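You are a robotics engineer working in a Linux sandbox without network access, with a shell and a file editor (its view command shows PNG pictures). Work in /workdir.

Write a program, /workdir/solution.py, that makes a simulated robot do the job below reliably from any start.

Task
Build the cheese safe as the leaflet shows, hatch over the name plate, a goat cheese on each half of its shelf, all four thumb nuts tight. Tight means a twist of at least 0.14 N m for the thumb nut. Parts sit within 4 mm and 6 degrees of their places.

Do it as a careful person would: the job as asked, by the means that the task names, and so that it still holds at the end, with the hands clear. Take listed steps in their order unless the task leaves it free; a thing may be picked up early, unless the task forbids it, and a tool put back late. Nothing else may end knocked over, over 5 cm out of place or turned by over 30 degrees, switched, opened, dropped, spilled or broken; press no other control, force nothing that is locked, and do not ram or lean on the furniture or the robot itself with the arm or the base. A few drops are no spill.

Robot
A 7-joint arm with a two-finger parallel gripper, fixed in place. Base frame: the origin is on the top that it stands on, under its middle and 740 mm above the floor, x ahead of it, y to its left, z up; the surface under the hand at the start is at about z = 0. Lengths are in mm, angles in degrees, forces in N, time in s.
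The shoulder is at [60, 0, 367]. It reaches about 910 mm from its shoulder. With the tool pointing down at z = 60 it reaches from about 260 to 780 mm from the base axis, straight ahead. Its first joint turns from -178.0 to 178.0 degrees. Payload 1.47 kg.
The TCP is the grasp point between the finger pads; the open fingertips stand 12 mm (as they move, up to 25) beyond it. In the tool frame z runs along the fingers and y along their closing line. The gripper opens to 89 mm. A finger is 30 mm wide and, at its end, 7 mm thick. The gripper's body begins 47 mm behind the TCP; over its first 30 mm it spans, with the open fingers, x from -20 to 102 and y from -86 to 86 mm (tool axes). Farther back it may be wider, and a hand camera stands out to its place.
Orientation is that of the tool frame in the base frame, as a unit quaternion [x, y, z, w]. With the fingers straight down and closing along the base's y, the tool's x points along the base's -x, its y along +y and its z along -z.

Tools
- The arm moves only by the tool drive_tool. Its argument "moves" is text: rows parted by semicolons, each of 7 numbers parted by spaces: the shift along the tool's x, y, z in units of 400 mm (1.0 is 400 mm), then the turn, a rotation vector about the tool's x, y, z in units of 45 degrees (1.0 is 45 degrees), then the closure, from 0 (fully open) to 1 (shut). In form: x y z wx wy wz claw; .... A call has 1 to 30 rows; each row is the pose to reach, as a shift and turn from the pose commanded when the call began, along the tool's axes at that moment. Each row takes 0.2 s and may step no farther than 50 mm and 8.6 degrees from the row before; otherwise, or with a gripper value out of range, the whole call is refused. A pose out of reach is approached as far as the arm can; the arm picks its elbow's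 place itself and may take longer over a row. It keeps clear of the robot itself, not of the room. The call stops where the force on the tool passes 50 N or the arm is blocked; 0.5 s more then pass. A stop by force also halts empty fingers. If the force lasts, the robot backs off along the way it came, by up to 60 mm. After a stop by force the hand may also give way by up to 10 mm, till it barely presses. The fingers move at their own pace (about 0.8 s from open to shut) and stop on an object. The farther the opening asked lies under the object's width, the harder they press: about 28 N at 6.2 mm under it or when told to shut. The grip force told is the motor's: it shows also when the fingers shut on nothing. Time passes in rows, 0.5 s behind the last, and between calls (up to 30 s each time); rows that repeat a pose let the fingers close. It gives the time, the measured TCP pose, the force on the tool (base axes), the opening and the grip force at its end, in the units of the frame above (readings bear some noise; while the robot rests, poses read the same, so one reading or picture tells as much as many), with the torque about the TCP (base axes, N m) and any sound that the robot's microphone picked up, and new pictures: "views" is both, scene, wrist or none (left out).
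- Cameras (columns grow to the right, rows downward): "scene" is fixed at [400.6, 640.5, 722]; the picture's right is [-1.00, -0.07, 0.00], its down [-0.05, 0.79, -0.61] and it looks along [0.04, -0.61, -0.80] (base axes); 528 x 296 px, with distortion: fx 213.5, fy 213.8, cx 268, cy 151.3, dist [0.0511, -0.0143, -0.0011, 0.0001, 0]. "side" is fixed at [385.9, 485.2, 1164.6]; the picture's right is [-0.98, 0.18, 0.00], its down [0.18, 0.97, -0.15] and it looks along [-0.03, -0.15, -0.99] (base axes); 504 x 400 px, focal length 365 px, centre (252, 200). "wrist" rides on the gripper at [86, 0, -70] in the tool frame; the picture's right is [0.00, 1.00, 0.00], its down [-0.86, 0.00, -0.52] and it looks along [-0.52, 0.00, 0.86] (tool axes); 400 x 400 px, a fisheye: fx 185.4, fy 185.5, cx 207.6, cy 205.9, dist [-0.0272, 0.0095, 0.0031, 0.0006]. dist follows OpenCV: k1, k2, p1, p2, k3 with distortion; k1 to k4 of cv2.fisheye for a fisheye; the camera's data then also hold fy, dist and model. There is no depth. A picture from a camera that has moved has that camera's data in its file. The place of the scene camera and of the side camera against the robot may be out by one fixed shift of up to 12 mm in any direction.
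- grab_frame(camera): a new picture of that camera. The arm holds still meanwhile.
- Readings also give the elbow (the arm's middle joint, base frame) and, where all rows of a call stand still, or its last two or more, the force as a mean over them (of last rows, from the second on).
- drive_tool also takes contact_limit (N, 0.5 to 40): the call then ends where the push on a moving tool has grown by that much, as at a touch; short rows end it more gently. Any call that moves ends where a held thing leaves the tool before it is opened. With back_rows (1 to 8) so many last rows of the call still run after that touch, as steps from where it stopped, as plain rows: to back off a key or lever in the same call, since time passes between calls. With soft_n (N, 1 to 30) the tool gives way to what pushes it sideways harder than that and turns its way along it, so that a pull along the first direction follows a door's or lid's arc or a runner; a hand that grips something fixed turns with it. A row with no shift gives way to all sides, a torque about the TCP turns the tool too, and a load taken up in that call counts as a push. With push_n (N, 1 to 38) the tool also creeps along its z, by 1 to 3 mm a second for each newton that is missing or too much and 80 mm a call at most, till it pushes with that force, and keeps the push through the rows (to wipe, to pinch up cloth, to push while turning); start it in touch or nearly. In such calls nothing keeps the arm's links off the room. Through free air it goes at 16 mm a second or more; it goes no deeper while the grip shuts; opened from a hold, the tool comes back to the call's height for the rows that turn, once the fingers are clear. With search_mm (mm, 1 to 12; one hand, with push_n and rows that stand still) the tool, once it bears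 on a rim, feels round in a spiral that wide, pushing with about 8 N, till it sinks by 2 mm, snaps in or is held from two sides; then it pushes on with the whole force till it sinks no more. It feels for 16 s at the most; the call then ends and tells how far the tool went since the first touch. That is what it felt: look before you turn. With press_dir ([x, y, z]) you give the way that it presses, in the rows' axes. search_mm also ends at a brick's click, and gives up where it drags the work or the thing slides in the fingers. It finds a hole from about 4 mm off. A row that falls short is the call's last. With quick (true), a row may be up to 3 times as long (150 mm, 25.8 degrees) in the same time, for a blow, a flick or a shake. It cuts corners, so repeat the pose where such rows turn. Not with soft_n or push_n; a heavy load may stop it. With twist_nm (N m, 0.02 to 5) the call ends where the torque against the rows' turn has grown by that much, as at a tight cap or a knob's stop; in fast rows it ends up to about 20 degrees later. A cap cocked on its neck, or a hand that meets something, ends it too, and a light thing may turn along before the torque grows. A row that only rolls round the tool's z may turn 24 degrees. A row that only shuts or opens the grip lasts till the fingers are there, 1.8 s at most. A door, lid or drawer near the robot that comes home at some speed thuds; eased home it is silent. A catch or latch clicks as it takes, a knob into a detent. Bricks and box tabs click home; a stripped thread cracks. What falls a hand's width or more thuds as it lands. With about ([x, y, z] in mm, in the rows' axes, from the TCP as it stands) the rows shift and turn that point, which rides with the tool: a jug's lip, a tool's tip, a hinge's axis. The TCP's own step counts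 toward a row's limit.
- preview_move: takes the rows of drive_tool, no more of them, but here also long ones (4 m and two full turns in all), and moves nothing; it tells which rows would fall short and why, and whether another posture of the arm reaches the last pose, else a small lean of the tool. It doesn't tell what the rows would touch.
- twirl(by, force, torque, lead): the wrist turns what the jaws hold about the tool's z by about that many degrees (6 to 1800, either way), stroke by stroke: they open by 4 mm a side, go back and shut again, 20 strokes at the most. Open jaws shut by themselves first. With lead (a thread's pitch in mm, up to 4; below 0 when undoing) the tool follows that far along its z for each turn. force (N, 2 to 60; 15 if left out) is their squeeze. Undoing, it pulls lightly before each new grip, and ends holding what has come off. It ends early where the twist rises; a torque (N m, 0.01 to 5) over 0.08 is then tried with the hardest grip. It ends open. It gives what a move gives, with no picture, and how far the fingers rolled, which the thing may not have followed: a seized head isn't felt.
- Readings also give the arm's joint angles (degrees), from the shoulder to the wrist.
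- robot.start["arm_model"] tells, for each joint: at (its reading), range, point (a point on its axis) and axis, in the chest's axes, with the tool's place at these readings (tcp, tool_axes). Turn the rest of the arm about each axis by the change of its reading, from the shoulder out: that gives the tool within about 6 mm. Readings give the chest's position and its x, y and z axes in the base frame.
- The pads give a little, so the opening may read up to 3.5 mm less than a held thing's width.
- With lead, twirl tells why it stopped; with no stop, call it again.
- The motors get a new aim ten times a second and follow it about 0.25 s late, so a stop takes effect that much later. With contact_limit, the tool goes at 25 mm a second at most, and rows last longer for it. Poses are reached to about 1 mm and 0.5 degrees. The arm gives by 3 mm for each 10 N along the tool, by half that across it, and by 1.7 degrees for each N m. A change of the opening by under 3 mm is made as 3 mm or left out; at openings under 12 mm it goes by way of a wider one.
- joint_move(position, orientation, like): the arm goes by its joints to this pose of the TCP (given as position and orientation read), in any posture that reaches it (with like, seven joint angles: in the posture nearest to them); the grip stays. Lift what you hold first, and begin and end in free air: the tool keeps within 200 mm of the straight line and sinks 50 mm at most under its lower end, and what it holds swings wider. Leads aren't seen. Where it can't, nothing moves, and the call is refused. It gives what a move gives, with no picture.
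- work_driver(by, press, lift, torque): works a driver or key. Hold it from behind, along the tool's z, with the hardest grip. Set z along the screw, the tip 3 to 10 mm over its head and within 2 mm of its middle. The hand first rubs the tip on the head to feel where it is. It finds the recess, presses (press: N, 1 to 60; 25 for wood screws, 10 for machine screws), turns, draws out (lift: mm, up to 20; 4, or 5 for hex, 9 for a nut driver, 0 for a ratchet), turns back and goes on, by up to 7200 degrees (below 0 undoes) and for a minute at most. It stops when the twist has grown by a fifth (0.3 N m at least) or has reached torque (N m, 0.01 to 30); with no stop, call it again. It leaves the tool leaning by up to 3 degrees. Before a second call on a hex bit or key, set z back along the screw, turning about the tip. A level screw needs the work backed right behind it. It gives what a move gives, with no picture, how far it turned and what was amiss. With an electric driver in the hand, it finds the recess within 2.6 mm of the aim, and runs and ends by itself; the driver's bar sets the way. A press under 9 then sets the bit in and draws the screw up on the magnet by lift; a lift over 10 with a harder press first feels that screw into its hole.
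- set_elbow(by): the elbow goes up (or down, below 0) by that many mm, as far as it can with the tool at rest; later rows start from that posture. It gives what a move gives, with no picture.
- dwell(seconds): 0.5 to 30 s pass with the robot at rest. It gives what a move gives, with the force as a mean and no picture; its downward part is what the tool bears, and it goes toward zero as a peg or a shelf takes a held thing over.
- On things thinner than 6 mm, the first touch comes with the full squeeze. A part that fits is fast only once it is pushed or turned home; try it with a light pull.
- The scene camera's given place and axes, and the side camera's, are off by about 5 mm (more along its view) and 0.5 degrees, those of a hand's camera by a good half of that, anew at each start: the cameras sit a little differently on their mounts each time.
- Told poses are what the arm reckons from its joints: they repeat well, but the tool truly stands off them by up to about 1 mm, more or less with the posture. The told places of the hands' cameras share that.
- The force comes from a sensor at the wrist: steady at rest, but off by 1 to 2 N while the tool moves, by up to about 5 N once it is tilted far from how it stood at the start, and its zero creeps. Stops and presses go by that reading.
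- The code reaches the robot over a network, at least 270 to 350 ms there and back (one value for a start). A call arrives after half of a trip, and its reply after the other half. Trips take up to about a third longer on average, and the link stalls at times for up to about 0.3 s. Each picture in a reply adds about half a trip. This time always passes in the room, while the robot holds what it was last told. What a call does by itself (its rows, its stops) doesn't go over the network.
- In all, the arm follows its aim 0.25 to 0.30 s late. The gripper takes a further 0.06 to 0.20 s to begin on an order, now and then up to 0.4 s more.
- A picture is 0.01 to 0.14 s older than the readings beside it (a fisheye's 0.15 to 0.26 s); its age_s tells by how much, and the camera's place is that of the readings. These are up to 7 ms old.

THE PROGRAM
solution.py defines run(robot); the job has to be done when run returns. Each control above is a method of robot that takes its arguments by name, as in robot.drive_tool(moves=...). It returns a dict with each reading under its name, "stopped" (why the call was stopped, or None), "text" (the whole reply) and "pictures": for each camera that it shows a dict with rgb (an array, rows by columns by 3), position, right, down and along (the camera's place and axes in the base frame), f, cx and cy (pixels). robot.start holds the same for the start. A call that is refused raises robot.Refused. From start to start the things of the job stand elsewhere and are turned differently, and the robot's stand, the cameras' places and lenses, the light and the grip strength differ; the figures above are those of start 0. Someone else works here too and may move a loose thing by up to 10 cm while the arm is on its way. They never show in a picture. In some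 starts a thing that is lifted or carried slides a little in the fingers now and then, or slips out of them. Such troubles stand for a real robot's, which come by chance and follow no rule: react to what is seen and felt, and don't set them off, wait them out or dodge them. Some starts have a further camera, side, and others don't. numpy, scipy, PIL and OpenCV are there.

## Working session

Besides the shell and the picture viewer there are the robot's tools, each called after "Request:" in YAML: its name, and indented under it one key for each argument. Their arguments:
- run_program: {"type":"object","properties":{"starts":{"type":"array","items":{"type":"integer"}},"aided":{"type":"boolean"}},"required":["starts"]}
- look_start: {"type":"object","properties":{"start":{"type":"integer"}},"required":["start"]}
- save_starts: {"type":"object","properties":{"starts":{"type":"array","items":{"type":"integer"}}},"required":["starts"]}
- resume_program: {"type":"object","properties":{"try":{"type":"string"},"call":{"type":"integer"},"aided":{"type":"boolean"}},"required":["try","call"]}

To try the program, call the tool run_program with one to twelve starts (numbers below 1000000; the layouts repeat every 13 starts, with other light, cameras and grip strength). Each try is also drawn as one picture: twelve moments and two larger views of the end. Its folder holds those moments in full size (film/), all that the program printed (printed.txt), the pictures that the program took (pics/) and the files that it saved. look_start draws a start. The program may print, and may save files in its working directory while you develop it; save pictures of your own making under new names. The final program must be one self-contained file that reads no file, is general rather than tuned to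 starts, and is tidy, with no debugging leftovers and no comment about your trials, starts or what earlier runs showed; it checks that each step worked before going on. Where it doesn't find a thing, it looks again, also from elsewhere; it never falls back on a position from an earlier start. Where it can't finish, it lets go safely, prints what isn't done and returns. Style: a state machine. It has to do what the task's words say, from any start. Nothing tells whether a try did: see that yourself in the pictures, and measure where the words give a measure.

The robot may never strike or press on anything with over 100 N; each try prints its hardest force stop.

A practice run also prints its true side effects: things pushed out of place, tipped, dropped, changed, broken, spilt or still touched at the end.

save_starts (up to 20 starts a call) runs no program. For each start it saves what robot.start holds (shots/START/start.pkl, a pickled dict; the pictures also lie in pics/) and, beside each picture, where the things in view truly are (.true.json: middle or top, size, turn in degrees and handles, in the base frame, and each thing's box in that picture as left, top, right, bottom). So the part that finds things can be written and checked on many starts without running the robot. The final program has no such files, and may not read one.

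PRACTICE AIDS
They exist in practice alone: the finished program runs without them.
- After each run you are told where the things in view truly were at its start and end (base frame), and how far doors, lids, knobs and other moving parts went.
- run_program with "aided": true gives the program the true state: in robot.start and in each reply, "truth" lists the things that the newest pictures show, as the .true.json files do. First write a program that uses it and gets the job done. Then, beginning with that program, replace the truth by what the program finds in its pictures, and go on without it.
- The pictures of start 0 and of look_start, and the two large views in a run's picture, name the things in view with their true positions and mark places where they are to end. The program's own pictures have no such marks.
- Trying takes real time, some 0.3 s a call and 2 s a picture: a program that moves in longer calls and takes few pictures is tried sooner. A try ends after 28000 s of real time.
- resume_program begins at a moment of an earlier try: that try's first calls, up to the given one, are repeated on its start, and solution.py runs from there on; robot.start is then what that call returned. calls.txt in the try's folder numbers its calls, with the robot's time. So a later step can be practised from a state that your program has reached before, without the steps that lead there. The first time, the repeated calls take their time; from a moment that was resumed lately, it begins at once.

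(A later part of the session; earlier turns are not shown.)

```bash
cd /workdir; cat src/k_build*
```

```text
# ---------------------------------------------------------------- the job

class Job:
    """A part's place on the base, and the height at which the part first meets what is built."""

    def __init__(self, name, shape, seat, meets):
        self.name, self.shape, self.seat, self.entry = name, shape, seat, meets - seat[2, 3]
        self.part = None


def leaflet_steps():
    shelf, top = DECK + SCREEN_HEIGHT, SOCKET_FLOOR + POST_HEIGHT
    upper = shelf + SHELF_PLATE
    corners = list(zip(('front left', 'front right', 'back right', 'back left'), CORNERS, range(0, 360, 90)))

    def screens(tier, z):
        return [Job(f'{tier} back screen', LONG_SCREEN, flat(0, ROD_Y, 0, z), top),
                Job(f'{tier} left screen', SHORT_SCREEN, flat(-ROD_X, 0, 90, z), top),
                Job(f'{tier} right screen', SHORT_SCREEN, flat(ROD_X, 0, -90, z), top)]

    return [[Job(f'{name} post', POST, flat(a * ROD_X, b * ROD_Y, yaw, SOCKET_FLOOR), ROD_TOP) for name, (a, b), yaw in corners],
            screens('lower', DECK),
            [Job('shelf', SHELF, shift(z=shelf), top)],
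            [Job(f'{name} cheese', CHEESE, shift(x, 0, upper), upper) for name, x in (('left', -45), ('right', 45))],
            screens('upper', upper),
            [Job('roof', ROOF, shift(z=top), ROD_TOP)],
            [Job(f'{name} nut', NUT, shift(a * ROD_X, b * ROD_Y, ROOF_TOP), ROD_TOP) for name, (a, b), _ in corners],
            [Job('hatch', HATCH, shift(0, -ROD_Y, DECK), ROOF_TOP + NUT_HEIGHT)]]


class Goal(namedtuple('Goal', 'job carrier seat rest entry drop', defaults=[0])):
    """Where a thing is to go: `seat` is an upright frame on the carrier or the table, `rest` the thing's pose in it.
    The thing is let go `drop` higher."""

    @property
    def frame(self):
        return self.carrier.pose @ self.seat if self.carrier else self.seat

    @property
    def place(self):
        return self.frame @ shift(z=self.drop) @ self.rest


State = enum.Enum('State', 'SURVEY INSPECT ORIENT CHOOSE LOCATE SIGHT GRASP DRAG CARRY GAUGE INSERT THREAD TIGHTEN RELEASE CHECK RECOVER PARK SEEK RETIRE DONE')
SURVEY_HEIGHT = 325.0
MOST_SURVEYS, MOST_SETBACKS, MOST_TROUBLES, MOST_SECONDS = 6, 9, 60, 6500
TIGHT, LEAST_TIGHT = 0.2, 0.17  # N m, the second for a weak grip; the task asks for 0.14


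class Builder:
    """The state machine. Each state is a method that returns the next state or raises Trouble."""

    def __init__(self, robot):
        self.arm, self.room, self.steps = Arm(robot), Room(), leaflet_steps()
        self.planner = Planner(self.arm.kinematics)
        self.thing = self.plan = self.held = None  # the thing at hand, the plan for it, and its pose in the tool's frame
        self.way = None  # the way out into free air, while the hand is down among things
        self.views, self.surveys, self.oriented, self.sighted = [], 0, False, False
        self.setbacks, self.troubles = Counter(), 0

    def run(self, state=State.SURVEY):
        while state is not State.DONE:
            checkpoint(self, state)
            try:
                state = getattr(self, state.name.lower())()
            except Trouble as trouble:
                print(f'{state.name.lower()}: {trouble}')
                self.troubles += 1
                state = State.RECOVER if self.troubles < MOST_TROUBLES and self.arm.clock < MOST_SECONDS else State.RETIRE

    # ---- moving and looking

    @property
    def load(self):
        """The grasp as it truly is, if something is held."""
        return None if self.held is None else self.plan.pick.grasp._replace(tool=inverse(self.held))

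    def obstacles(self, without=None):
        return Obstacles([thing for thing in self.room.things + self.room.leads if thing is not without])

    def travel(self, posture):
        """Swings to the posture. Returns whether that could be done; if not, the posture is shunned from now on."""
        self.withdraw()
        for _ in range(3):
            path = self.planner.swing(self.arm.posture, posture, self.obstacles(), self.arm.opening, self.load)
            if not path:
                break
            if self.arm.swing(path):
                return True
        note('shun', self.arm.posture, posture.round(), bool(path))
        self.arm.kinematics.shunned.append(posture)
        return False

    def enter(self, way):
        """Swings to the outer end of a way."""
        if not self.travel(way.posture):
            raise Trouble('the arm cannot swing to where it is wanted')

    def withdraw(self, **options):
        """Goes out into free air, from where the tool stands, alongside the planned way."""
        if self.way:
            points = np.array(self.way.tools)[:, :3, 3]
            nearest = np.linalg.norm(points - self.arm.tool[:3, 3], axis=1).argmin()
            tools = [shift(*point - points[nearest]) @ self.arm.tool for point in points[nearest + 1:]]
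            if not self.arm.attempt(*tools, **options) and self.arm.stopped:
                raise Trouble(self.arm.stopped)
            self.way = None

    def look_at(self, target, least_height, count=2, views=()):
        """The given views and more of a point, each from another side and, if that can be, with nothing in between."""
        views, screens = list(views), [thing for thing in self.room.things if thing.distance(target) > 3]

        def fresh(eye):
            return all(angle(eye - target, view.eye - target) > 24 for view in views)

        def clear(eye):
            return fresh(eye) and all(thing.distance(np.linspace(target, eye, 30)[4:]).min() > 8 for thing in screens)

        for _ in range(count):
            postures = (self.planner.viewpoint(target, self.obstacles(), self.arm.opening, self.arm.posture, least_height, suits, self.load)
                        for suits in (clear, fresh))
            posture = next((q for q in postures if q is not None), None)
            if posture is not None and self.travel(posture):
                views.append(self.arm.look())
        return views

    def measure_load(self, view):
        """Finds how the thing sits in the fingers, where it may have slid or swung. Returns it as it is in the view."""
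        fits, pad = [], view.tool @ shift(z=14)
        for slide, swing in ((0, 0), (0, 4), (0, -4), (5, 0), (5, 6), (5, -6), (0, 10), (0, -10), (10, 0)):
            thing = Thing(self.thing.shape, pad @ shift(z=slide) @ turn(Y, swing) @ shift(z=-14) @ self.held)
            score = fit(thing, [view], self.room.things, (6, 4, 2.5, 1.5), ((1.5, 0.6, 2), (0.9, 3, 0.9)), pad)
            fits.append((score - 0.004 * sum(apart(view.tool @ self.held, thing.pose)), thing))
        score, thing = max(fits, key=lambda pair: pair[0])
        note('in hand', round(score, 2), vp(inverse(pad) @ thing.pose @ self.plan.pick.grasp.tool @ shift(z=14)), self.arm.opening, [round(f[0], 2) for f in fits])
        self.held = inverse(view.tool) @ thing.pose
        return thing

    def measure_carrier(self, view, load, reaches):
        """Measures what the load is to go into. If the view does not show it well, looks at it from elsewhere, once."""
        carrier = self.plan.goal.carrier
        known = carrier.pose
        score = fit(carrier, [view], self.room.things + [load], reaches, MEASURED)
        note('carrier', round(score, 2), vp(inverse(known) @ carrier.pose))
        if score < SEEN[carrier.shape]:
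            self.room.put(carrier, known)
            if not self.sighted and not self.room.refind(carrier, self.look_at(carrier.middle, CRUISE)):
                raise Trouble(f'the {carrier.shape.name} is not where it was')
            self.sighted = True

    def centre_nut(self):
        """Shuts the jaws on the nut crosswise once, so that the grip proper finds it on the tool's axis."""
        arm, opening, things = self.arm, self.arm.asked, self.obstacles(self.thing)
        room, sign = max((self.planner.free_roll(arm.posture, things, opening, sign), sign) for sign in (1, -1))
        note('centre', room)
        if room >= 70:
            arm.roll(sign * min(room, 90))
            arm.grip(0)
            arm.grip(opening)
            arm.roll(-sign * min(room, 90))

    def feeler(self):
        return Feeler(self.arm, self.held @ inverse(self.plan.goal.rest), self.plan.goal.frame)

    def grip_gently(self):
        """Closes the jaws a little farther each time, until they just hold something soft. They cannot make small steps."""
        for opening in np.arange(50.4, 43.5, -0.7):
            self.arm.grip(opening + 4)
            self.arm.grip(opening)
            note('soft', opening, self.arm.opening, self.arm.squeeze)
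            if self.arm.squeeze > 1.8:
                return

    def holds(self):
        grasp = self.plan.pick.grasp
        if grasp.shape is CHEESE:
            return self.arm.squeeze > 0.45
        return abs(self.arm.opening - grasp.width - 0.5) < (12 if grasp.shape is NUT and not grasp.firm else 3)

    def check_grip(self):
        if not self.holds():
            raise Trouble(f'the fingers do not hold the {self.thing.shape.name}')

    # ---- planning

    @property
    def open_jobs(self):
        """What is left of the first step that is not finished."""
        return next((jobs for step in self.steps if (jobs := [job for job in step if not job.part])), [])

    def wanted(self, thing):
        return any(job.shape is thing.shape for job in self.open_jobs)

    def goals(self, thing, jobs):
        """The goals for a thing among the jobs whose places are still empty."""
        base, shape = self.room.one(BASE), thing.shape
        alike = [other for other in self.room.all(shape) if other is not thing]
        return [Goal(job, base, job.seat, mirror, job.entry) for job in jobs if job.shape is shape and not job.part
                and all(math.dist(other.middle, apply(base.pose @ job.seat, shape.middle)) > 20 for other in alike)
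                for mirror in shape.mirrors if mirror[2, 2] > 0]

    def direct_plan(self, thing, things, goals, patience=0.5):
        return self.planner.carry(thing, fitting_grasps(thing.shape), goals, things, patience) if upright(thing) else None

    def detour(self, thing, things, goals, twice):
        """A plan that stands the thing where it has a direct plan to the goals, or that lays it down to that end."""
        shape = thing.shape

        def handy(goal):
            stood = standing(shape, goal.place)
            return self.direct_plan(stood, things, goals, 99) and (self.wanted(thing) or not self.shut_in(thing, stood))

        def usable(kind):
            return [grasp for grasp in kind(thing) if self.planner.access(grasp, thing.pose, things)]

        grasps = usable(moving_grasps) or usable(cornered_grasps)
        options = [(self.standing_places, handy)]
        if twice:
            options.append((self.lying_places, lambda goal: self.detour(Thing(shape, goal.frame @ goal.rest), things, goals, False)))
        if twice and shape is NUT and thing.pose[2, 2] < -0.8:  # on its side, it is half turned over
            options.append((self.lying_places, lambda goal: True))
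        for places, useful in options if grasps else ():
            for place in places(thing)[:None if twice else 3]:
                plan = self.planner.carry(thing, grasps, place, things, 1.0 if twice else 99, useful)
                if plan:
                    return plan
        return None

    def drag_plan(self, thing, things, goals):
        """A plan that slides a lying post or nut away from what leaves the fingers no room for a firm grip."""
        shape = thing.shape
        grasps = [grasp for grasp in dragging_grasps(thing) if self.planner.access(grasp, thing.pose, things)]
        firm, least, slides = cornered_grasps(thing), min(things.room(thing), 4) - 0.5, []
        for yaw in range(0, 360, 45 if shape is POST else 30) if grasps else ():
            along, free = apply(turn(Z, bearing(thing.pose[:3, 2]) + yaw), X), grasps
            for distance in range(2, 40 if shape is POST else 100, 6):
                goal = Goal(None, None, shift(*distance * along), thing.pose, 0)
                free = [grasp for grasp in free if things.hand_room(goal.place @ grasp.tool, grasp.width) > LEAST_ROOM]
                if not free or things.room(Thing(shape, goal.place)) <= least:
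                    break
                if distance > 10 and (shape is POST or self.room.has_room(thing, goal.place)):
                    slides.append((goal, free))
        slides.sort(key=lambda slide: -sum(things.hand_room(slide[0].place @ grasp.tool, grasp.opening) > LEAST_ROOM for grasp in firm))
        for goal, free in slides[:40]:
            plan = self.planner.carry(thing, free, [goal], things, 0)
            if plan and self.detour(Thing(shape, goal.place), things, goals, shape is NUT):
                return plan
        return None

    def loose_parts(self, shapes):
        built = [job.part for step in self.steps for job in step]
        return [thing for thing in self.room.things if thing.shape in shapes and thing not in built and self.setbacks[thing] < MOST_SETBACKS]

    def shut_in(self, thing, moved=None):
        """Whether a part, where it is or `moved`, could no longer be taken once the safe is built up to the step that wants it."""
        base, coming, moved = self.room.one(BASE), [], moved or thing
        for step in self.steps:
            coming += [Thing(job.shape, base.pose @ job.seat) for job in step if not job.part]
            if step[0].shape is thing.shape:
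                break
        things = Obstacles(self.room.besides(thing) + coming)
        return not any(self.planner.access(grasp, moved.pose, things) for grasp in moving_grasps(moved))

    def standing_places(self, thing):
        """Lists of goals, a list for each place, where a thing may be put down upright."""
        shape = thing.shape
        if shape is HATCH:
            rack = self.room.one(RACK)
            return [[Goal(None, rack, rack_seat(RACK_SLOTS[-1]), mirror, RACK_TOP - SLOT_FLOOR) for mirror in shape.mirrors]]
        rests = [turn(Z, yaw) @ mirror for yaw in range(0, 360, 30) for mirror in (shape.mirrors if shape is POST else [LEVEL])]
        return [[Goal(None, None, shift(*spot), rest, 0) for rest in rests if shape in SMALL_PARTS or self.room.has_room(thing, shift(*spot) @ rest)]
                for spot in self.room.bare_spots(max(shape.high[1], shape.high[0] / 2), thing)]

    def lying_places(self, thing):
        """Lists of goals where a post or a nut may be laid down. The fingers that took a standing nut come down before it does."""
        shape, drop = thing.shape, 10.5 * (thing.shape is NUT and upright(thing))
        rests = [lying(shape, shape.high[0]) @ turn(Z, roll) for roll in range(0, 360, 90 if shape is POST else 30)]
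        return [[Goal(None, None, flat(*spot[:2], yaw), rest, 0, drop) for yaw in range(0, 360, 45) for rest in rests]
                for spot in (self.room.bare_spots(shape.radius, thing) if shape in (POST, NUT) else ())]
< truncated lines 280-355 >
...   self.room.things.append(lead)
        return State.INSPECT

    def orient(self):
        """Finds the side of the base with the name plate."""
        base, views = self.room.one(BASE), self.views
        for side in (1, -1, 0):
            score = name_plate_score(base, views, self.room.things)
            if abs(score) > 0.12:
                base.pose, self.oriented = base.pose @ turn(Z, 0 if score > 0 else 180), True
                return State.CHOOSE
            views = views + self.look_at(apply(base.pose, (0, 150 * side, 0)), CRUISE, 3 * abs(side))
        print('the front of the base cannot be told')
        return State.SURVEY

    def choose(self):
        """Picks the next part: one that the safe would shut in, else one that can go straight to its place, else any of the step."""
        if not self.open_jobs:
            return State.RETIRE
        parts = sorted(self.loose_parts([job.shape for job in self.open_jobs]),
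                       key=lambda thing: (self.setbacks[thing] // 3, np.linalg.norm(thing.middle - self.arm.tool[:3, 3])))
        for things, detours in ((filter(self.shut_in, self.loose_parts([SHELF, ROOF, *SMALL_PARTS])), True), (parts, False), (parts, True)):
            for self.thing in things:
                if self.make_plan(self.thing, detours):
                    return State.LOCATE
        print('no part of this step can be taken')
        self.setbacks.clear()
        self.arm.kinematics.shunned.clear()
        unplaced = [thing for thing in self.loose_parts([job.shape for job in self.open_jobs]) if not thing.carrier]
        self.room.things = [thing for thing in self.room.things if thing not in unplaced]
        return State.SURVEY

    def locate(self):
        """Measures the thing at hand from close by, and plans its move."""
        thing = self.thing
        self.views = self.look_at(thing.middle, 130)
        if not self.views or not self.room.refind(thing, self.views):
            return State.SEEK
        self.plan = self.make_plan(thing)
        if not self.plan:
            raise Trouble(f'the {thing.shape.name} cannot be taken as it lies')
        grasp, ends = self.plan.pick.grasp, sorted((self.plan.pick.loaded, self.plan.put.loaded), key=lambda way: way.cramped)
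        if grasp.firm and ends[1].cramped > 1.5 and not self.planner.swing(ends[0].posture, ends[1].posture, self.obstacles(thing), grasp.width, grasp):
            self.arm.kinematics.shunned.append(ends[1].posture)
            raise Trouble(f'the arm could not swing the {thing.shape.name} to its place')
        note('plan', thing.shape.name, self.plan.goal.job and self.plan.goal.job.name, 'cost %.1f' % self.plan.cost, vp(self.plan.pick.grasp.tool), self.plan.goal.place[:3, 3].round())
        self.sighted = False
        return State.SIGHT if thing.shape in (SHELF, ROOF) and self.plan.goal.job else State.GRASP

    def sight(self):
        """Measures the safe from where the hand will hold the shelf or the roof, which then hides it."""
        arm, goal, way = self.arm, self.plan.goal, self.plan.put.loaded
        if not self.room.refind(goal.carrier, self.look_at(goal.carrier.middle, CRUISE)):
            raise Trouble('the base is not where it was')
        if apart(goal.place, self.plan.put.place)[0] > 8:
            return State.LOCATE
        arm.grip(self.plan.pick.grasp.opening)
        self.enter(way)
        self.way = way
        arm.descend(*way.tools[:1:-1])
        before = goal.carrier.pose
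        score = fit(goal.carrier, [arm.look()], self.room.things, (3, 2, 1.5, 1.5), MEASURED)
        note('sight', round(score, 2), vp(inverse(before) @ goal.carrier.pose))
        self.sighted = True
        return State.GRASP

    def grasp(self):
        """Goes down to the thing, takes a last look at it, grips it and lifts it."""
        arm, thing, pick = self.arm, self.thing, self.plan.pick
        grasp = pick.grasp
        arm.grip(grasp.opening)
        self.enter(pick.empty)
        self.way = pick.empty
        arm.descend(*pick.empty.tools[:2:-1])
        view = arm.look()
        if thing.carrier:
            fit(thing, [view] + self.views, self.room.things, (3, 2, 1.5), SEATED, thing.pose)
        else:
            settle(thing, [view, view] + self.views, self.room.things, (3, 2, 1.5))
        score = support(thing, [view], self.room.things, 1.5)
        note('last look', round(score, 2), np.round(apart(thing.pose, pick.place), 1))
        if score < max(0.8 - 0.15 * self.setbacks[thing], 0.35) * SEEN[thing.shape] or apart(thing.pose, pick.place)[0] > 8:
            raise Trouble(f'the {thing.shape.name} is not where it was')
        tool = thing.pose @ grasp.tool
        arm.move(shift(*0.9 * (pick.empty.tools[3] - pick.empty.tools[0])[:3, 3]) @ tool)
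        if not arm.attempt(tool, step=4, contact_limit=5):
            raise Trouble(f'the fingers met something at the {thing.shape.name}')
        if thing.shape is NUT and self.plan.goal.job and not thing.carrier:
            self.centre_nut()
        zero = arm.wrench
        if thing.shape is CHEESE:
            self.grip_gently()
        else:
            arm.grip(0)
        note('grip', arm.opening, arm.squeeze, (arm.wrench - zero).round(2))
        if thing.shape is NUT and grasp.firm and abs(arm.opening - 16) < 1.5:
            thing.pose = thing.pose @ about(NUT.middle, turn(X, 180))
            raise Trouble('the nut has its neck where its head was taken to be')
        self.check_grip()
        self.held, self.way = inverse(grasp.tool), pick.loaded
        self.room.things.remove(thing)
        arm.move(arm.tool @ twist(arm.deflection((arm.wrench - zero) * (1, 1, 0, 0, 0, 0))))
        if not grasp.firm:
            return State.DRAG
        if thing.shape is NUT and thing.carrier:
            return State.THREAD
        self.withdraw(step=12)
        self.check_grip()
        return State.CARRY

    def drag(self):
        """Slides the thing over the table as far as it goes easily. It is measured anew before it is taken."""
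        self.arm.attempt(self.plan.goal.seat @ self.arm.tool, step=3, contact_limit=6)
        return State.RELEASE

    def carry(self):
        """Brings the thing to a hover over its goal, measuring both as it comes near."""
        arm, goal, put, shape = self.arm, self.plan.goal, self.plan.put, self.thing.shape
        self.enter(put.loaded)
        hover = goal.entry - goal.drop + HOVER + UNSEEN_SLIDE.get(shape, 0)
        for reaches in ((6, 4, 3, 2), (3, 2, 1.5), (2, 1.5)):
            self.check_grip()
            view = arm.look()
            load = Thing(shape, view.tool @ self.held) if shape in UNSEEN_SLIDE else self.measure_load(view)
            if goal.carrier and shape is not ROOF:
                self.measure_carrier(view, load, reaches)
            tool = goal.place @ inverse(self.held)
            if np.any(np.greater(apart(tool, put.loaded.tools[0]), (8, 4))) or not np.array_equal(arm.tool, view.tool):
                self.withdraw()
                self.keep_goal()
                self.setbacks[self.thing] += 0.5
                return State.CARRY if self.setbacks[self.thing] < MOST_SETBACKS else State.PARK
            target, self.way = shift(z=hover) @ tool, put.loaded
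            off = apart(arm.tool, target)[0]
            rises = [(T - put.loaded.tools[0])[:3, 3] for T in put.loaded.tools[::-1]]
            arm.descend(*[shift(*rise) @ tool for rise in rises if hover + 5 < rise[2] < arm.tool[2, 3] - tool[2, 3] + 5], target)
            if off < 2.5:
                break
        if shape in RACKED and goal.carrier:
            return State.GAUGE
        return State.THREAD if shape is NUT and goal.job else State.INSERT

    def gauge(self):
        """Feels how a panel sits in the fingers: on the rack, on the roof, or on the posts beside their grooves."""
        arm, goal, shape, held, hover = self.arm, self.plan.goal, self.thing.shape, self.held, self.arm.tool
        aside = math.copysign(10.5, goal.frame[:3, 1] @ (goal.frame[:3, 3] - SHOULDER))
        spot = (0, aside, goal.entry) if not goal.job else (0, 22, ROOF_TOP - DECK) if shape is HATCH else (10, aside, goal.entry)
        try:
            self.held = gauge_panel(self.feeler(), shape, inverse(goal.rest @ self.plan.pick.grasp.tool), *spot) @ goal.rest
        except OutOfReach:
            arm.move(shift(z=max(0, hover[2, 3] - arm.tool[2, 3])) @ arm.tool, hover, step=6)
        if not np.allclose(held, self.held):
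            self.keep_goal()
        return State.CARRY if apart(held, self.held)[1] > 3.5 else State.INSERT

    def insert(self):
        goal, thing, feeler = self.plan.goal, self.thing, self.feeler()
        seated = seat(feeler, thing.shape, goal)
        note('seat', seated, 'height %.1f' % feeler.height, vp(feeler.offset), feeler.force.round(1))
        if not seated:
            raise Trouble(f'the {thing.shape.name} does not go in')
        self.check_grip()
        feeler.unload()
        return State.RELEASE

    def thread(self):
        """Starts the nut on its rod."""
        arm, feeler = self.arm, self.feeler()
        if not start_nut(feeler, *(self.planner.free_roll(arm.posture, self.obstacles(), arm.opening, sign) for sign in (-1, 1))):
            raise Trouble('the thread does not take the nut')
        feeler.unload()
        return State.TIGHTEN

    def tighten(self):
        """Runs the nut down its rod, until the wrist has twice felt it take the twist."""
        arm, height, seated = self.arm, self.arm.tool[2, 3], (self.plan.goal.place @ inverse(self.held))[2, 3]
        felt = rolled = 0
        for _ in range(24):
            arm.twirl(by=180 if felt else 1800, force=20, torque=TIGHT if rolled < 3200 else LEAST_TIGHT, lead=PITCH)
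            rolled += max(arm.rolled, 150)
            note('twirl', arm.rolled, arm.posture, arm.wrench, height - arm.tool[2, 3])
            felt += 'torque' in (arm.stopped or '')
            if felt == 2 or rolled > 5000:
                break
            height = max(height - PITCH * arm.rolled / 360, seated - 2)
            arm.move(shift(z=height - arm.tool[2, 3]) @ arm.tool)
        if not felt:
            raise Trouble('the nut does not get tight')
        return State.RELEASE

    def release(self):
        goal, thing, put = self.plan.goal, self.thing, self.plan.put
        self.held, self.way = None, put.empty
        thing.pose, thing.carrier = standing(thing.shape, goal.frame @ goal.rest).pose, goal.carrier
        self.room.things.append(thing)
        self.arm.grip(put.grasp.opening)
        self.withdraw()
        if goal.job:
            return State.CHECK
        self.setbacks[thing] += 1
        return State.CHOOSE

    def check(self):
        """Looks whether the part has stayed in its place; if in doubt, from more sides."""
        thing, job, views = self.thing, self.plan.goal.job, [self.arm.look()]
        for more in (0, 2):
            views = self.look_at(thing.middle, CRUISE, more, views)
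            if self.room.in_place(thing, views):
                job.part = thing
                return State.CHOOSE
        raise Trouble(f'the {job.name} is not in its place')

    def recover(self):
        """Backs the hand out. What it still holds is tried again or put down, what it has lost is looked for."""
        arm, thing = self.arm, self.thing
        self.setbacks[thing] += 1
        self.sighted = self.sighted and thing.shape in (SHELF, ROOF)
        arm.attempt(arm.tool)
        if self.held is not None and self.holds():
            if self.way and not arm.attempt(shift(z=8) @ arm.tool, step=1, contact_limit=8) and thing.shape is NUT:
                return State.RELEASE
            self.withdraw(step=8)
            return State.CARRY if self.setbacks[thing] % 3 >= 1 else State.PARK
        lost = self.held is not None
        if lost:
            self.drop()
        if self.way:
            arm.grip(max(arm.opening, self.plan.pick.grasp.opening))
            self.withdraw(step=8)
        return State.SEEK if lost else State.CHOOSE if thing and self.oriented else State.INSPECT

    def drop(self):
        """Takes a lost load to be back where it came from, in its goal, or else on the table under the hand."""
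        thing, plan, here = self.thing, self.plan, self.arm.tool @ self.held
        if np.linalg.norm((here - plan.pick.place)[:2, 3]) < 30:
            thing.pose = plan.pick.place
        elif np.linalg.norm((here - plan.goal.place)[:2, 3]) < 30:
            thing.pose, thing.carrier = standing(thing.shape, plan.goal.frame @ plan.goal.rest).pose, plan.goal.carrier
        else:
            thing.pose, thing.carrier = shift(*(here - plan.pick.place)[:2, 3]) @ plan.pick.place, None
        self.room.things.append(thing)
        self.held = None

    def park(self):
        """Plans to put the load down, so that it can be taken anew."""
        thing = self.thing
        places = self.standing_places(thing) + self.lying_places(thing)
        if thing.shape in (ROOF, SHELF):
            places.append([Goal(None, None, levelled(self.plan.pick.place), LEVEL, 0)])
        if self.setbacks[thing] < 2 * MOST_SETBACKS and self.reroute(itertools.chain(*places)):
            return State.CARRY
        return State.RETIRE

    def seek(self):
        """Looks from higher up for a thing that is not where it was; failing that, over the whole table."""
        thing = self.thing
        self.setbacks[thing] += 0.5
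        views = self.look_at(thing.middle, CRUISE, 3)
        if views and self.room.refind(thing, views):
            return State.CHOOSE
        if views and thing.carrier:
            thing.carrier = None
            if self.room.refind(thing, views):
                return State.CHOOSE
        print(f'the {thing.shape.name} is lost from sight')
        self.room.things.remove(thing)
        return State.SURVEY

    def retire(self):
        """Lets go, takes the hand away and says how things stand."""
        arm = self.arm
        try:
            if self.held is not None:
                arm.attempt(shift(z=-lowest(arm.tool, arm.opening, self.load)) @ arm.tool, step=4, contact_limit=3)
                arm.grip(self.plan.pick.grasp.opening)
                self.held, self.way = None, None
                arm.move(arm.tool @ shift(z=-BACK_OFF))
            self.withdraw()
            arm.attempt(shift(z=max(0, CRUISE + 60 - lowest(arm.tool, arm.opening))) @ arm.tool)
        except Trouble as trouble:
            print(f'retire: {trouble}')
        undone = [job.name for step in self.steps for job in step if not job.part]
        print('not done: ' + ', '.join(undone) if undone else 'the cheese safe is built')
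        return State.DONE


def standing(shape, T):
    """The thing at that pose, with a post's z axis taken upward."""
    return Thing(shape, T @ POST.mirrors[1] if shape is POST and T[2, 2] < -0.5 else T)


def run(robot):
    Builder(robot).run()
```

```bash
cd /workdir; sed -n 278,358p src/k_build*; cat runs/032_start120/printed.txt; cat runs/032_start113/printed.txt
```

```text
        return [[Goal(None, None, flat(*spot[:2], yaw), rest, 0, drop) for yaw in range(0, 360, 45) for rest in rests]
                for spot in (self.room.bare_spots(shape.radius, thing) if shape in (POST, NUT) else ())]

    def make_plan(self, thing, detours=True):
        """A plan that puts the thing in its place, or else one that brings it nearer to such a plan."""
        things, shape = self.obstacles(thing), thing.shape
        goals = self.goals(thing, self.open_jobs)
        if shape is NUT and thing.carrier:  # it stays on the rod that it is on
            goals, detours = [goal for goal in goals if apart(goal.place, thing.pose)[0] < 20], False
        plan = self.direct_plan(thing, things, goals)
        if plan or not detours:
            return plan
        goals = goals or self.goals(thing, itertools.chain(*self.steps))
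        if not any(self.planner.access(grasp, goal.place, things) for grasp in fitting_grasps(shape) for goal in goals):
            return None
        plan = self.detour(thing, things, goals, True)
        return self.drag_plan(thing, things, goals) if not plan and shape in (POST, NUT) and not upright(thing) else plan

    def reroute(self, goals):
        """Plans anew to take the load, as it is held now, to the first of the goals that it can go to."""
        things = self.obstacles()
        for goal in goals:
            put = self.planner.access(self.load, goal.place, things)
            if put:
                self.plan = self.plan._replace(put=put, goal=goal)
                return True
        return False

    def keep_goal(self):
        """Plans anew for the same goal. Where that leaves the hand no room, a screen may be let go higher in its grooves."""
        goal, shape = self.plan.goal, self.thing.shape
        drops = (0, 8, 16, 24, 32) if goal.job and shape in RACKED else (goal.drop,)
        if not self.reroute(goal._replace(drop=drop) for drop in drops):
            raise Trouble(f'the {shape.name} cannot go to its place as it is held')
        note('drop', self.plan.goal.drop)

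    # ---- states

    def survey(self):
        """Looks over the whole table from two arcs."""
        arm, self.thing, self.surveys = self.arm, None, self.surveys + 1
        if self.surveys > MOST_SURVEYS:
            return State.RETIRE
        arm.grip(FULLY_OPEN)
        if not self.room.things:
            arm.move(shift(z=max(0, SURVEY_HEIGHT - arm.tool[2, 3])) @ arm.tool)
        things, views, side = self.obstacles(), [], (-1) ** self.surveys
        for radius, headings in ((340, np.arange(120, -125, -20)), (560, np.arange(-120, 145, 15))):
            for heading in headings + 5 * (self.surveys - 1):
                tool = flat(*SHOULDER[:2], heading) @ downward((radius, 0, SURVEY_HEIGHT), 90 * side, 15)
                posture = next((q for q in arm.kinematics.postures(tool) if self.planner.suits(q, things, FULLY_OPEN)), None)
                if posture is not None and self.travel(posture):
                    views.append(arm.look())
            side = -side
        if not self.room.things:
            calibrate(views)
        self.room.find_fixtures(views)
        if not all(self.room.one(shape) for shape in (BASE, ROOF, SHELF, RACK)):
            return State.SURVEY
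        if not self.oriented:
            calibrate(views, [thing for thing in self.room.things if thing.shape in (BASE, ROOF, SHELF, TRAY)])
            note('mount', vp(arm.mount))
        self.room.find_leads(views)
        self.views = views
        return State.INSPECT

    def inspect(self):
        """Takes a close look at one lead."""
        lead = self.room.next_lead()
        if not lead:
            if any(len(self.room.all(shape)) < count for shape, count in SMALL_PARTS.items()):
                return State.SURVEY
            return State.CHOOSE if self.oriented else State.ORIENT
        self.room.leads.append(lead)
        views = self.look_at(lead.middle, CRUISE if len(self.room.all(POST)) < 4 else 130)
        self.room.leads.pop()
        if views and self.room.refind(lead, views):
            self.room.things.append(lead)
        return State.INSPECT

    def orient(self):
insert: the long screen does not go in
insert: the long screen does not go in
insert: the long screen does not go in
insert: the long screen does not go in
RETIRE call 1548 t 2166 cpu 140
not done: lower back screen, shelf, left cheese, right cheese, upper back screen, upper left screen, upper rig
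 254 MB
no part of this step can be taken
no part of this step can be taken
no part of this step can be taken
no part of this step can be taken
RETIRE call 1057 t 1603 cpu 218
not done: shelf, left cheese, right cheese, upper back screen, upper left screen, upper right screen, roof, fr
 449 MB
```

```bash
cd /workdir; cat src/j_seat* ; sed -n '/^class Feeler/,$p' src/h_robot*
```

```text
# ---------------------------------------------------------------- joints made by touch

HOVER = 9.0  # how high a part waits over the first thing that it could meet
# and how much higher for the parts that may have slid in the fingers without the camera telling
UNSEEN_SLIDE = {NUT: 11.0, CHEESE: 11.0, LONG_SCREEN: 24.0, SHORT_SCREEN: 24.0, HATCH: 24.0}


def come_to_rest(feeler, touch=3.0, tolerance=2.6):
    """Lowers the part until it is borne. Returns whether that is at the height of its place."""
    borne = not feeler.lower(shift(z=-tolerance - 4), 1.2, touch)
    note('rest', borne, round(feeler.height, 1), feeler.force.round(1))
    return borne and feeler.height < tolerance


def seat_post(feeler, entry):
    """Over the rod and into the socket. The post is left to the outside of its play, which gives the panels more room."""
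    if not (feeler.lower(shift(z=entry - 9), 2.6, 7, lattice((2.5, 2.5, 1), (6, 6, 0))) and feeler.lower(shift(z=8.5), 25, 12)
            and feeler.lower(shift(z=2), 1.3, 2.5, lattice((0.8, 0.8, 2), (1.7, 1.7, 6.5)))):
        return False
    feeler.nudge(-unit(X + Y), 3.5, 1.2, 1.2, 0)
    return come_to_rest(feeler)


def gauge_panel(feeler, shape, gripped, outward, aside, level):
    """Touches a level surface beside the panel's way with each lower corner.
    Returns how the panel sits in the fingers, if that is no longer as it was `gripped`."""
    hover, half, touches = feeler.part, shape.high[0], []
    beside = shift(y=aside) @ hover
    feeler.go(beside, step=6)
    for side in (1, -1):
        corner = (side * half, 0, 0)
        touching = shift(side * outward, aside, level) @ about(corner, turn(Y, side * math.degrees(8 / half)))
        feeler.go(shift(z=UNSEEN_SLIDE[shape]) @ touching, step=6)
        feeler.tare()
        if feeler.lower(shift(z=-14) @ touching, 1.3, 0.7):
            raise Trouble('the panel does not touch where it should')
        touches.append((inverse(feeler.place) @ feeler.arm.measured, corner))
        feeler.go(shift(z=UNSEEN_SLIDE[shape] + 4) @ touching, step=6)
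    feeler.go(beside, hover, offset=LEVEL, step=6)
    held = gripped
    for _ in range(4):
        sags = [apply(tool @ held, corner)[2] - level for tool, corner in touches]
        pad, pitch = apply(inverse(held), (0, 0, 14)), (sags[0] - sags[1]) / (2 * half)
        held = held @ shift(z=-np.mean(sags) - pitch * pad[0]) @ about(pad, turn(Y, math.degrees(pitch)))
    note('gauge', vp(inverse(gripped) @ held))
    return held if np.any(np.greater(apart(gripped, held), (3.2, 1.3))) else gripped


def seat_panel(feeler, entry, half, start, slant, inward, drop):
    """The lower corner on the camera's side goes into its groove, `inward` of its place, and on to the groove's bottom.
    Then the other corner, which was `slant` higher, comes down. With a `drop`, the panel is left to slide that far by itself."""
    lead = np.sign(apply(inverse(feeler.held), CAMERA[:3, 3])[0])
    corner, sway = (lead * half, 0, 0), math.degrees(0.7 / (2 * half))
    slanted = about(corner, turn(Y, lead * math.degrees(slant / (2 * half))))
    feeler.go(shift(z=start + 4) @ slanted, offset=shift(-lead * inward), step=6)
    feeler.tare()
    if not feeler.lower(shift(z=entry - 5) @ slanted, 1, 0.9, lattice((1.8, 0.7, 1), (3.7, 2.9, 0))):
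        return False
    feeler.nudge(lead * X, 8, 1.0, 0.9, 0.2)
    return (feeler.lower(shift(z=entry - 5), 1.3, 0.9, lattice((0.6, 1, sway), (1.3, 0, 5.2 * sway)), corner)
            and feeler.lower(shift(z=entry - 10), 2, 2, lattice((0.6, 1, sway), (1.3, 0, 3.2 * sway)), corner)
            and feeler.lower(shift(z=max(drop, 5)), 13, 12) and (drop > 0 or come_to_rest(feeler, feeler.force[2] + 6, 5)))


def seat_plate(feeler, entry):
    """The shelf between the posts, or the roof onto the rods."""
    return (feeler.lower(shift(z=entry - 6), 1, 1.0, lattice((0.8, 0.8, 0.45), (2.5, 2.5, 1.4)))
            and feeler.lower(shift(z=3), 11, 9) and come_to_rest(feeler, max(4.0, feeler.force[2] + 2)))


def start_nut(feeler, back, ahead):
    """Onto the tip of the rod and round by most of a turn, in as few strokes as the hand's room to roll `back` and `ahead` allows.
    Returns whether the thread has taken."""
    first = feeler.part
    for offset in [LEVEL] + lattice((1.8, 1.8, 1), (2.6, 2.6, 0)):
        if feeler.is_fast():
            return True
        height = feeler.part[2, 3] + 4
        rolls = np.linspace(0 if offset is LEVEL else -ahead, back, 5)
        feeler.go(shift(z=4) @ feeler.part)
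        feeler.go(*(pose((first @ turn(Z, roll))[:3, :3], (0, 0, height)) for roll in rolls), offset=offset)
        feeler.tare()
        landed = not feeler.lower(shift(z=-height - 3) @ feeler.part, 1.2, 2.5)
        note('nut at', landed, round(feeler.height, 2), feeler.force, offset[:2, 3], feeler.offset[:2, 3], back, ahead)
        for stroke in range(math.ceil(280 / max(back + ahead, 20)) if landed else 0):
            if stroke:
                feeler.regrip(back + ahead)
            feeler.screw(back + ahead, 3)
    return feeler.is_fast()


def seat(feeler, shape, goal):
    """Brings the held part from its hover to rest at the goal. Returns whether it is there."""
    if shape is CHEESE:
        feeler.lower(shift(z=-1.5), 1.5, 0.6)
        return feeler.height < 15
    if not goal.carrier:  # a firm push stands a screen squarely on its edge
        return come_to_rest(feeler, 8.0 if shape in RACKED else 1.0, 14 if shape in UNSEEN_SLIDE else 6)
    if shape is POST:
        return seat_post(feeler, goal.entry)
    if shape in (SHELF, ROOF):
        return seat_plate(feeler, goal.entry)
    if shape is HATCH and goal.job:
        return seat_panel(feeler, SOCKET_FLOOR + POST_HEIGHT - DECK, LONG, goal.entry, 6.5, 0.8, goal.drop)
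    return seat_panel(feeler, goal.entry, shape.high[0], goal.entry, 12, 2, goal.drop)


class Feeler:
    """Lowers a held part by touch. The part is told to be at `place @ offset @ part`, where `offset` is found on the way."""

    def __init__(self, arm, held, place):
        self.arm, self.held, self.place, self.zero = arm, held, place, None
        self.offset, self.part = LEVEL, inverse(place) @ arm.tool @ held
        self.tare()

    def tare(self):
        self.arm.feel()
        self.zero = self.arm.wrench

    def bears(self, touch):
        """Whether the part is pushed up with that force; a near thing is read a second time."""
        if touch < self.force[2] < touch + 0.6:
            self.arm.feel()
        return self.force[2] > touch

    @property
    def force(self):
        """The force on the part, in the axes of its place."""
        return (self.arm.wrench - self.zero)[:3] @ self.place[:3, :3]

    @property
    def height(self):
        """How high the part truly is over its place."""
        return (self.offset @ self.part)[2, 3] + GIVE[2] * self.force[2]

    def go(self, *parts, offset=None, **options):
        self.offset, self.part = self.offset if offset is None else offset, parts[-1]
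        self.arm.move(*(self.place @ self.offset @ part @ inverse(self.held) for part in parts), **options)

    def relax(self):
        """Lets the offset follow the forces from the side."""
        wrench = (self.arm.wrench - self.zero) * (1, 1, 0, 1, 1, 1)
        wrench -= np.clip(wrench, *np.outer((-1, 1), np.repeat([0.3, 0.06], 3)))
        eased = self.arm.tool @ twist(self.arm.deflection(wrench))
        self.offset = inverse(self.place) @ eased @ self.held @ inverse(self.part)

    def lower(self, goal, step, touch, offsets=(), pivot=(0, 0, 0)):
        """Moves the part to `goal` step by step. Where it lands on something, tries the offsets. Returns whether it got there."""
        start, corners = self.part, np.array([[-LONG, 0, 0], [LONG, 0, 0]])
        n = max(1, math.ceil(np.abs(apply(goal, corners) - apply(start, corners))[:, 2].max() / step))
        for i in range(1, n + 1):
            self.relax()
            self.go(blend(start, goal, i / n), **({'step': 5, 'contact_limit': touch} if step > 5 else {'step': 2}))
            if self.bears(touch) and not self._search(offsets, pivot, touch):
                return False
        return True

    def _search(self, offsets, pivot, touch):
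        landed, origin, lift = self.part, self.offset, shift(z=0.5 * self.force[2] + 0.8)
        deeper = shift(z=min(0, 0.3 * (self.force[2] - touch) - 0.45)) @ landed
        for offset in offsets:
            here, there = inverse(about(pivot, offset) @ origin) @ self.offset, about(pivot, offset) @ origin
            self.go(here @ lift @ landed, here @ lift @ landed, lift @ landed, lift @ landed, deeper, offset=there)
            if self.force[2] < 0.8 * touch:
                return True
        return False

    def nudge(self, direction, farthest, step, touch, back):
        """Shifts the part sideways till it bears on something, then back by `back`."""
        for _ in range(math.ceil(farthest / step)):
            self.go(self.part, offset=shift(*step * direction) @ self.offset)
            if -self.force @ direction > touch:
                break
        self.relax()
        self.go(self.part, offset=shift(*-back * direction) @ self.offset)

    def screw(self, degrees, push):
        """Turns the part clockwise while it bears down lightly."""
        n = math.ceil(degrees / 45)
        for _ in range(n):
            self.relax()
            sink = np.clip(GIVE[2] * (push - self.force[2]), -1, 1) + PITCH * degrees / n / 360
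            self.go(shift(z=-sink) @ self.part @ turn(Z, -degrees / n))

    def regrip(self, degrees):
        """Opens the jaws a little, rolls them back round the part and shuts them again."""
        self.unload()
        self.arm.grip(self.arm.opening + 5)
        self.go(*(self.part @ turn(Z, degrees * share) for share in (0.25, 0.5, 0.75, 1)))
        self.arm.grip(0)

    def is_fast(self):
        """Whether the part withstands a light pull."""
        part, slack = self.part, GIVE[2] * self.force[2]
        for lift in (1.0, 1.9, 2.8, 3.7):
            self.go(shift(z=slack + lift) @ part)
            fast = self.force[2] < -1.5
            if fast:
                break
        note('pull', lift, self.force[2])
        self.go(part)
        return fast

    def unload(self):
        self.relax()
        self.go(shift(z=GIVE[2] * max(self.force[2] - 0.5, 0)) @ self.part)
```

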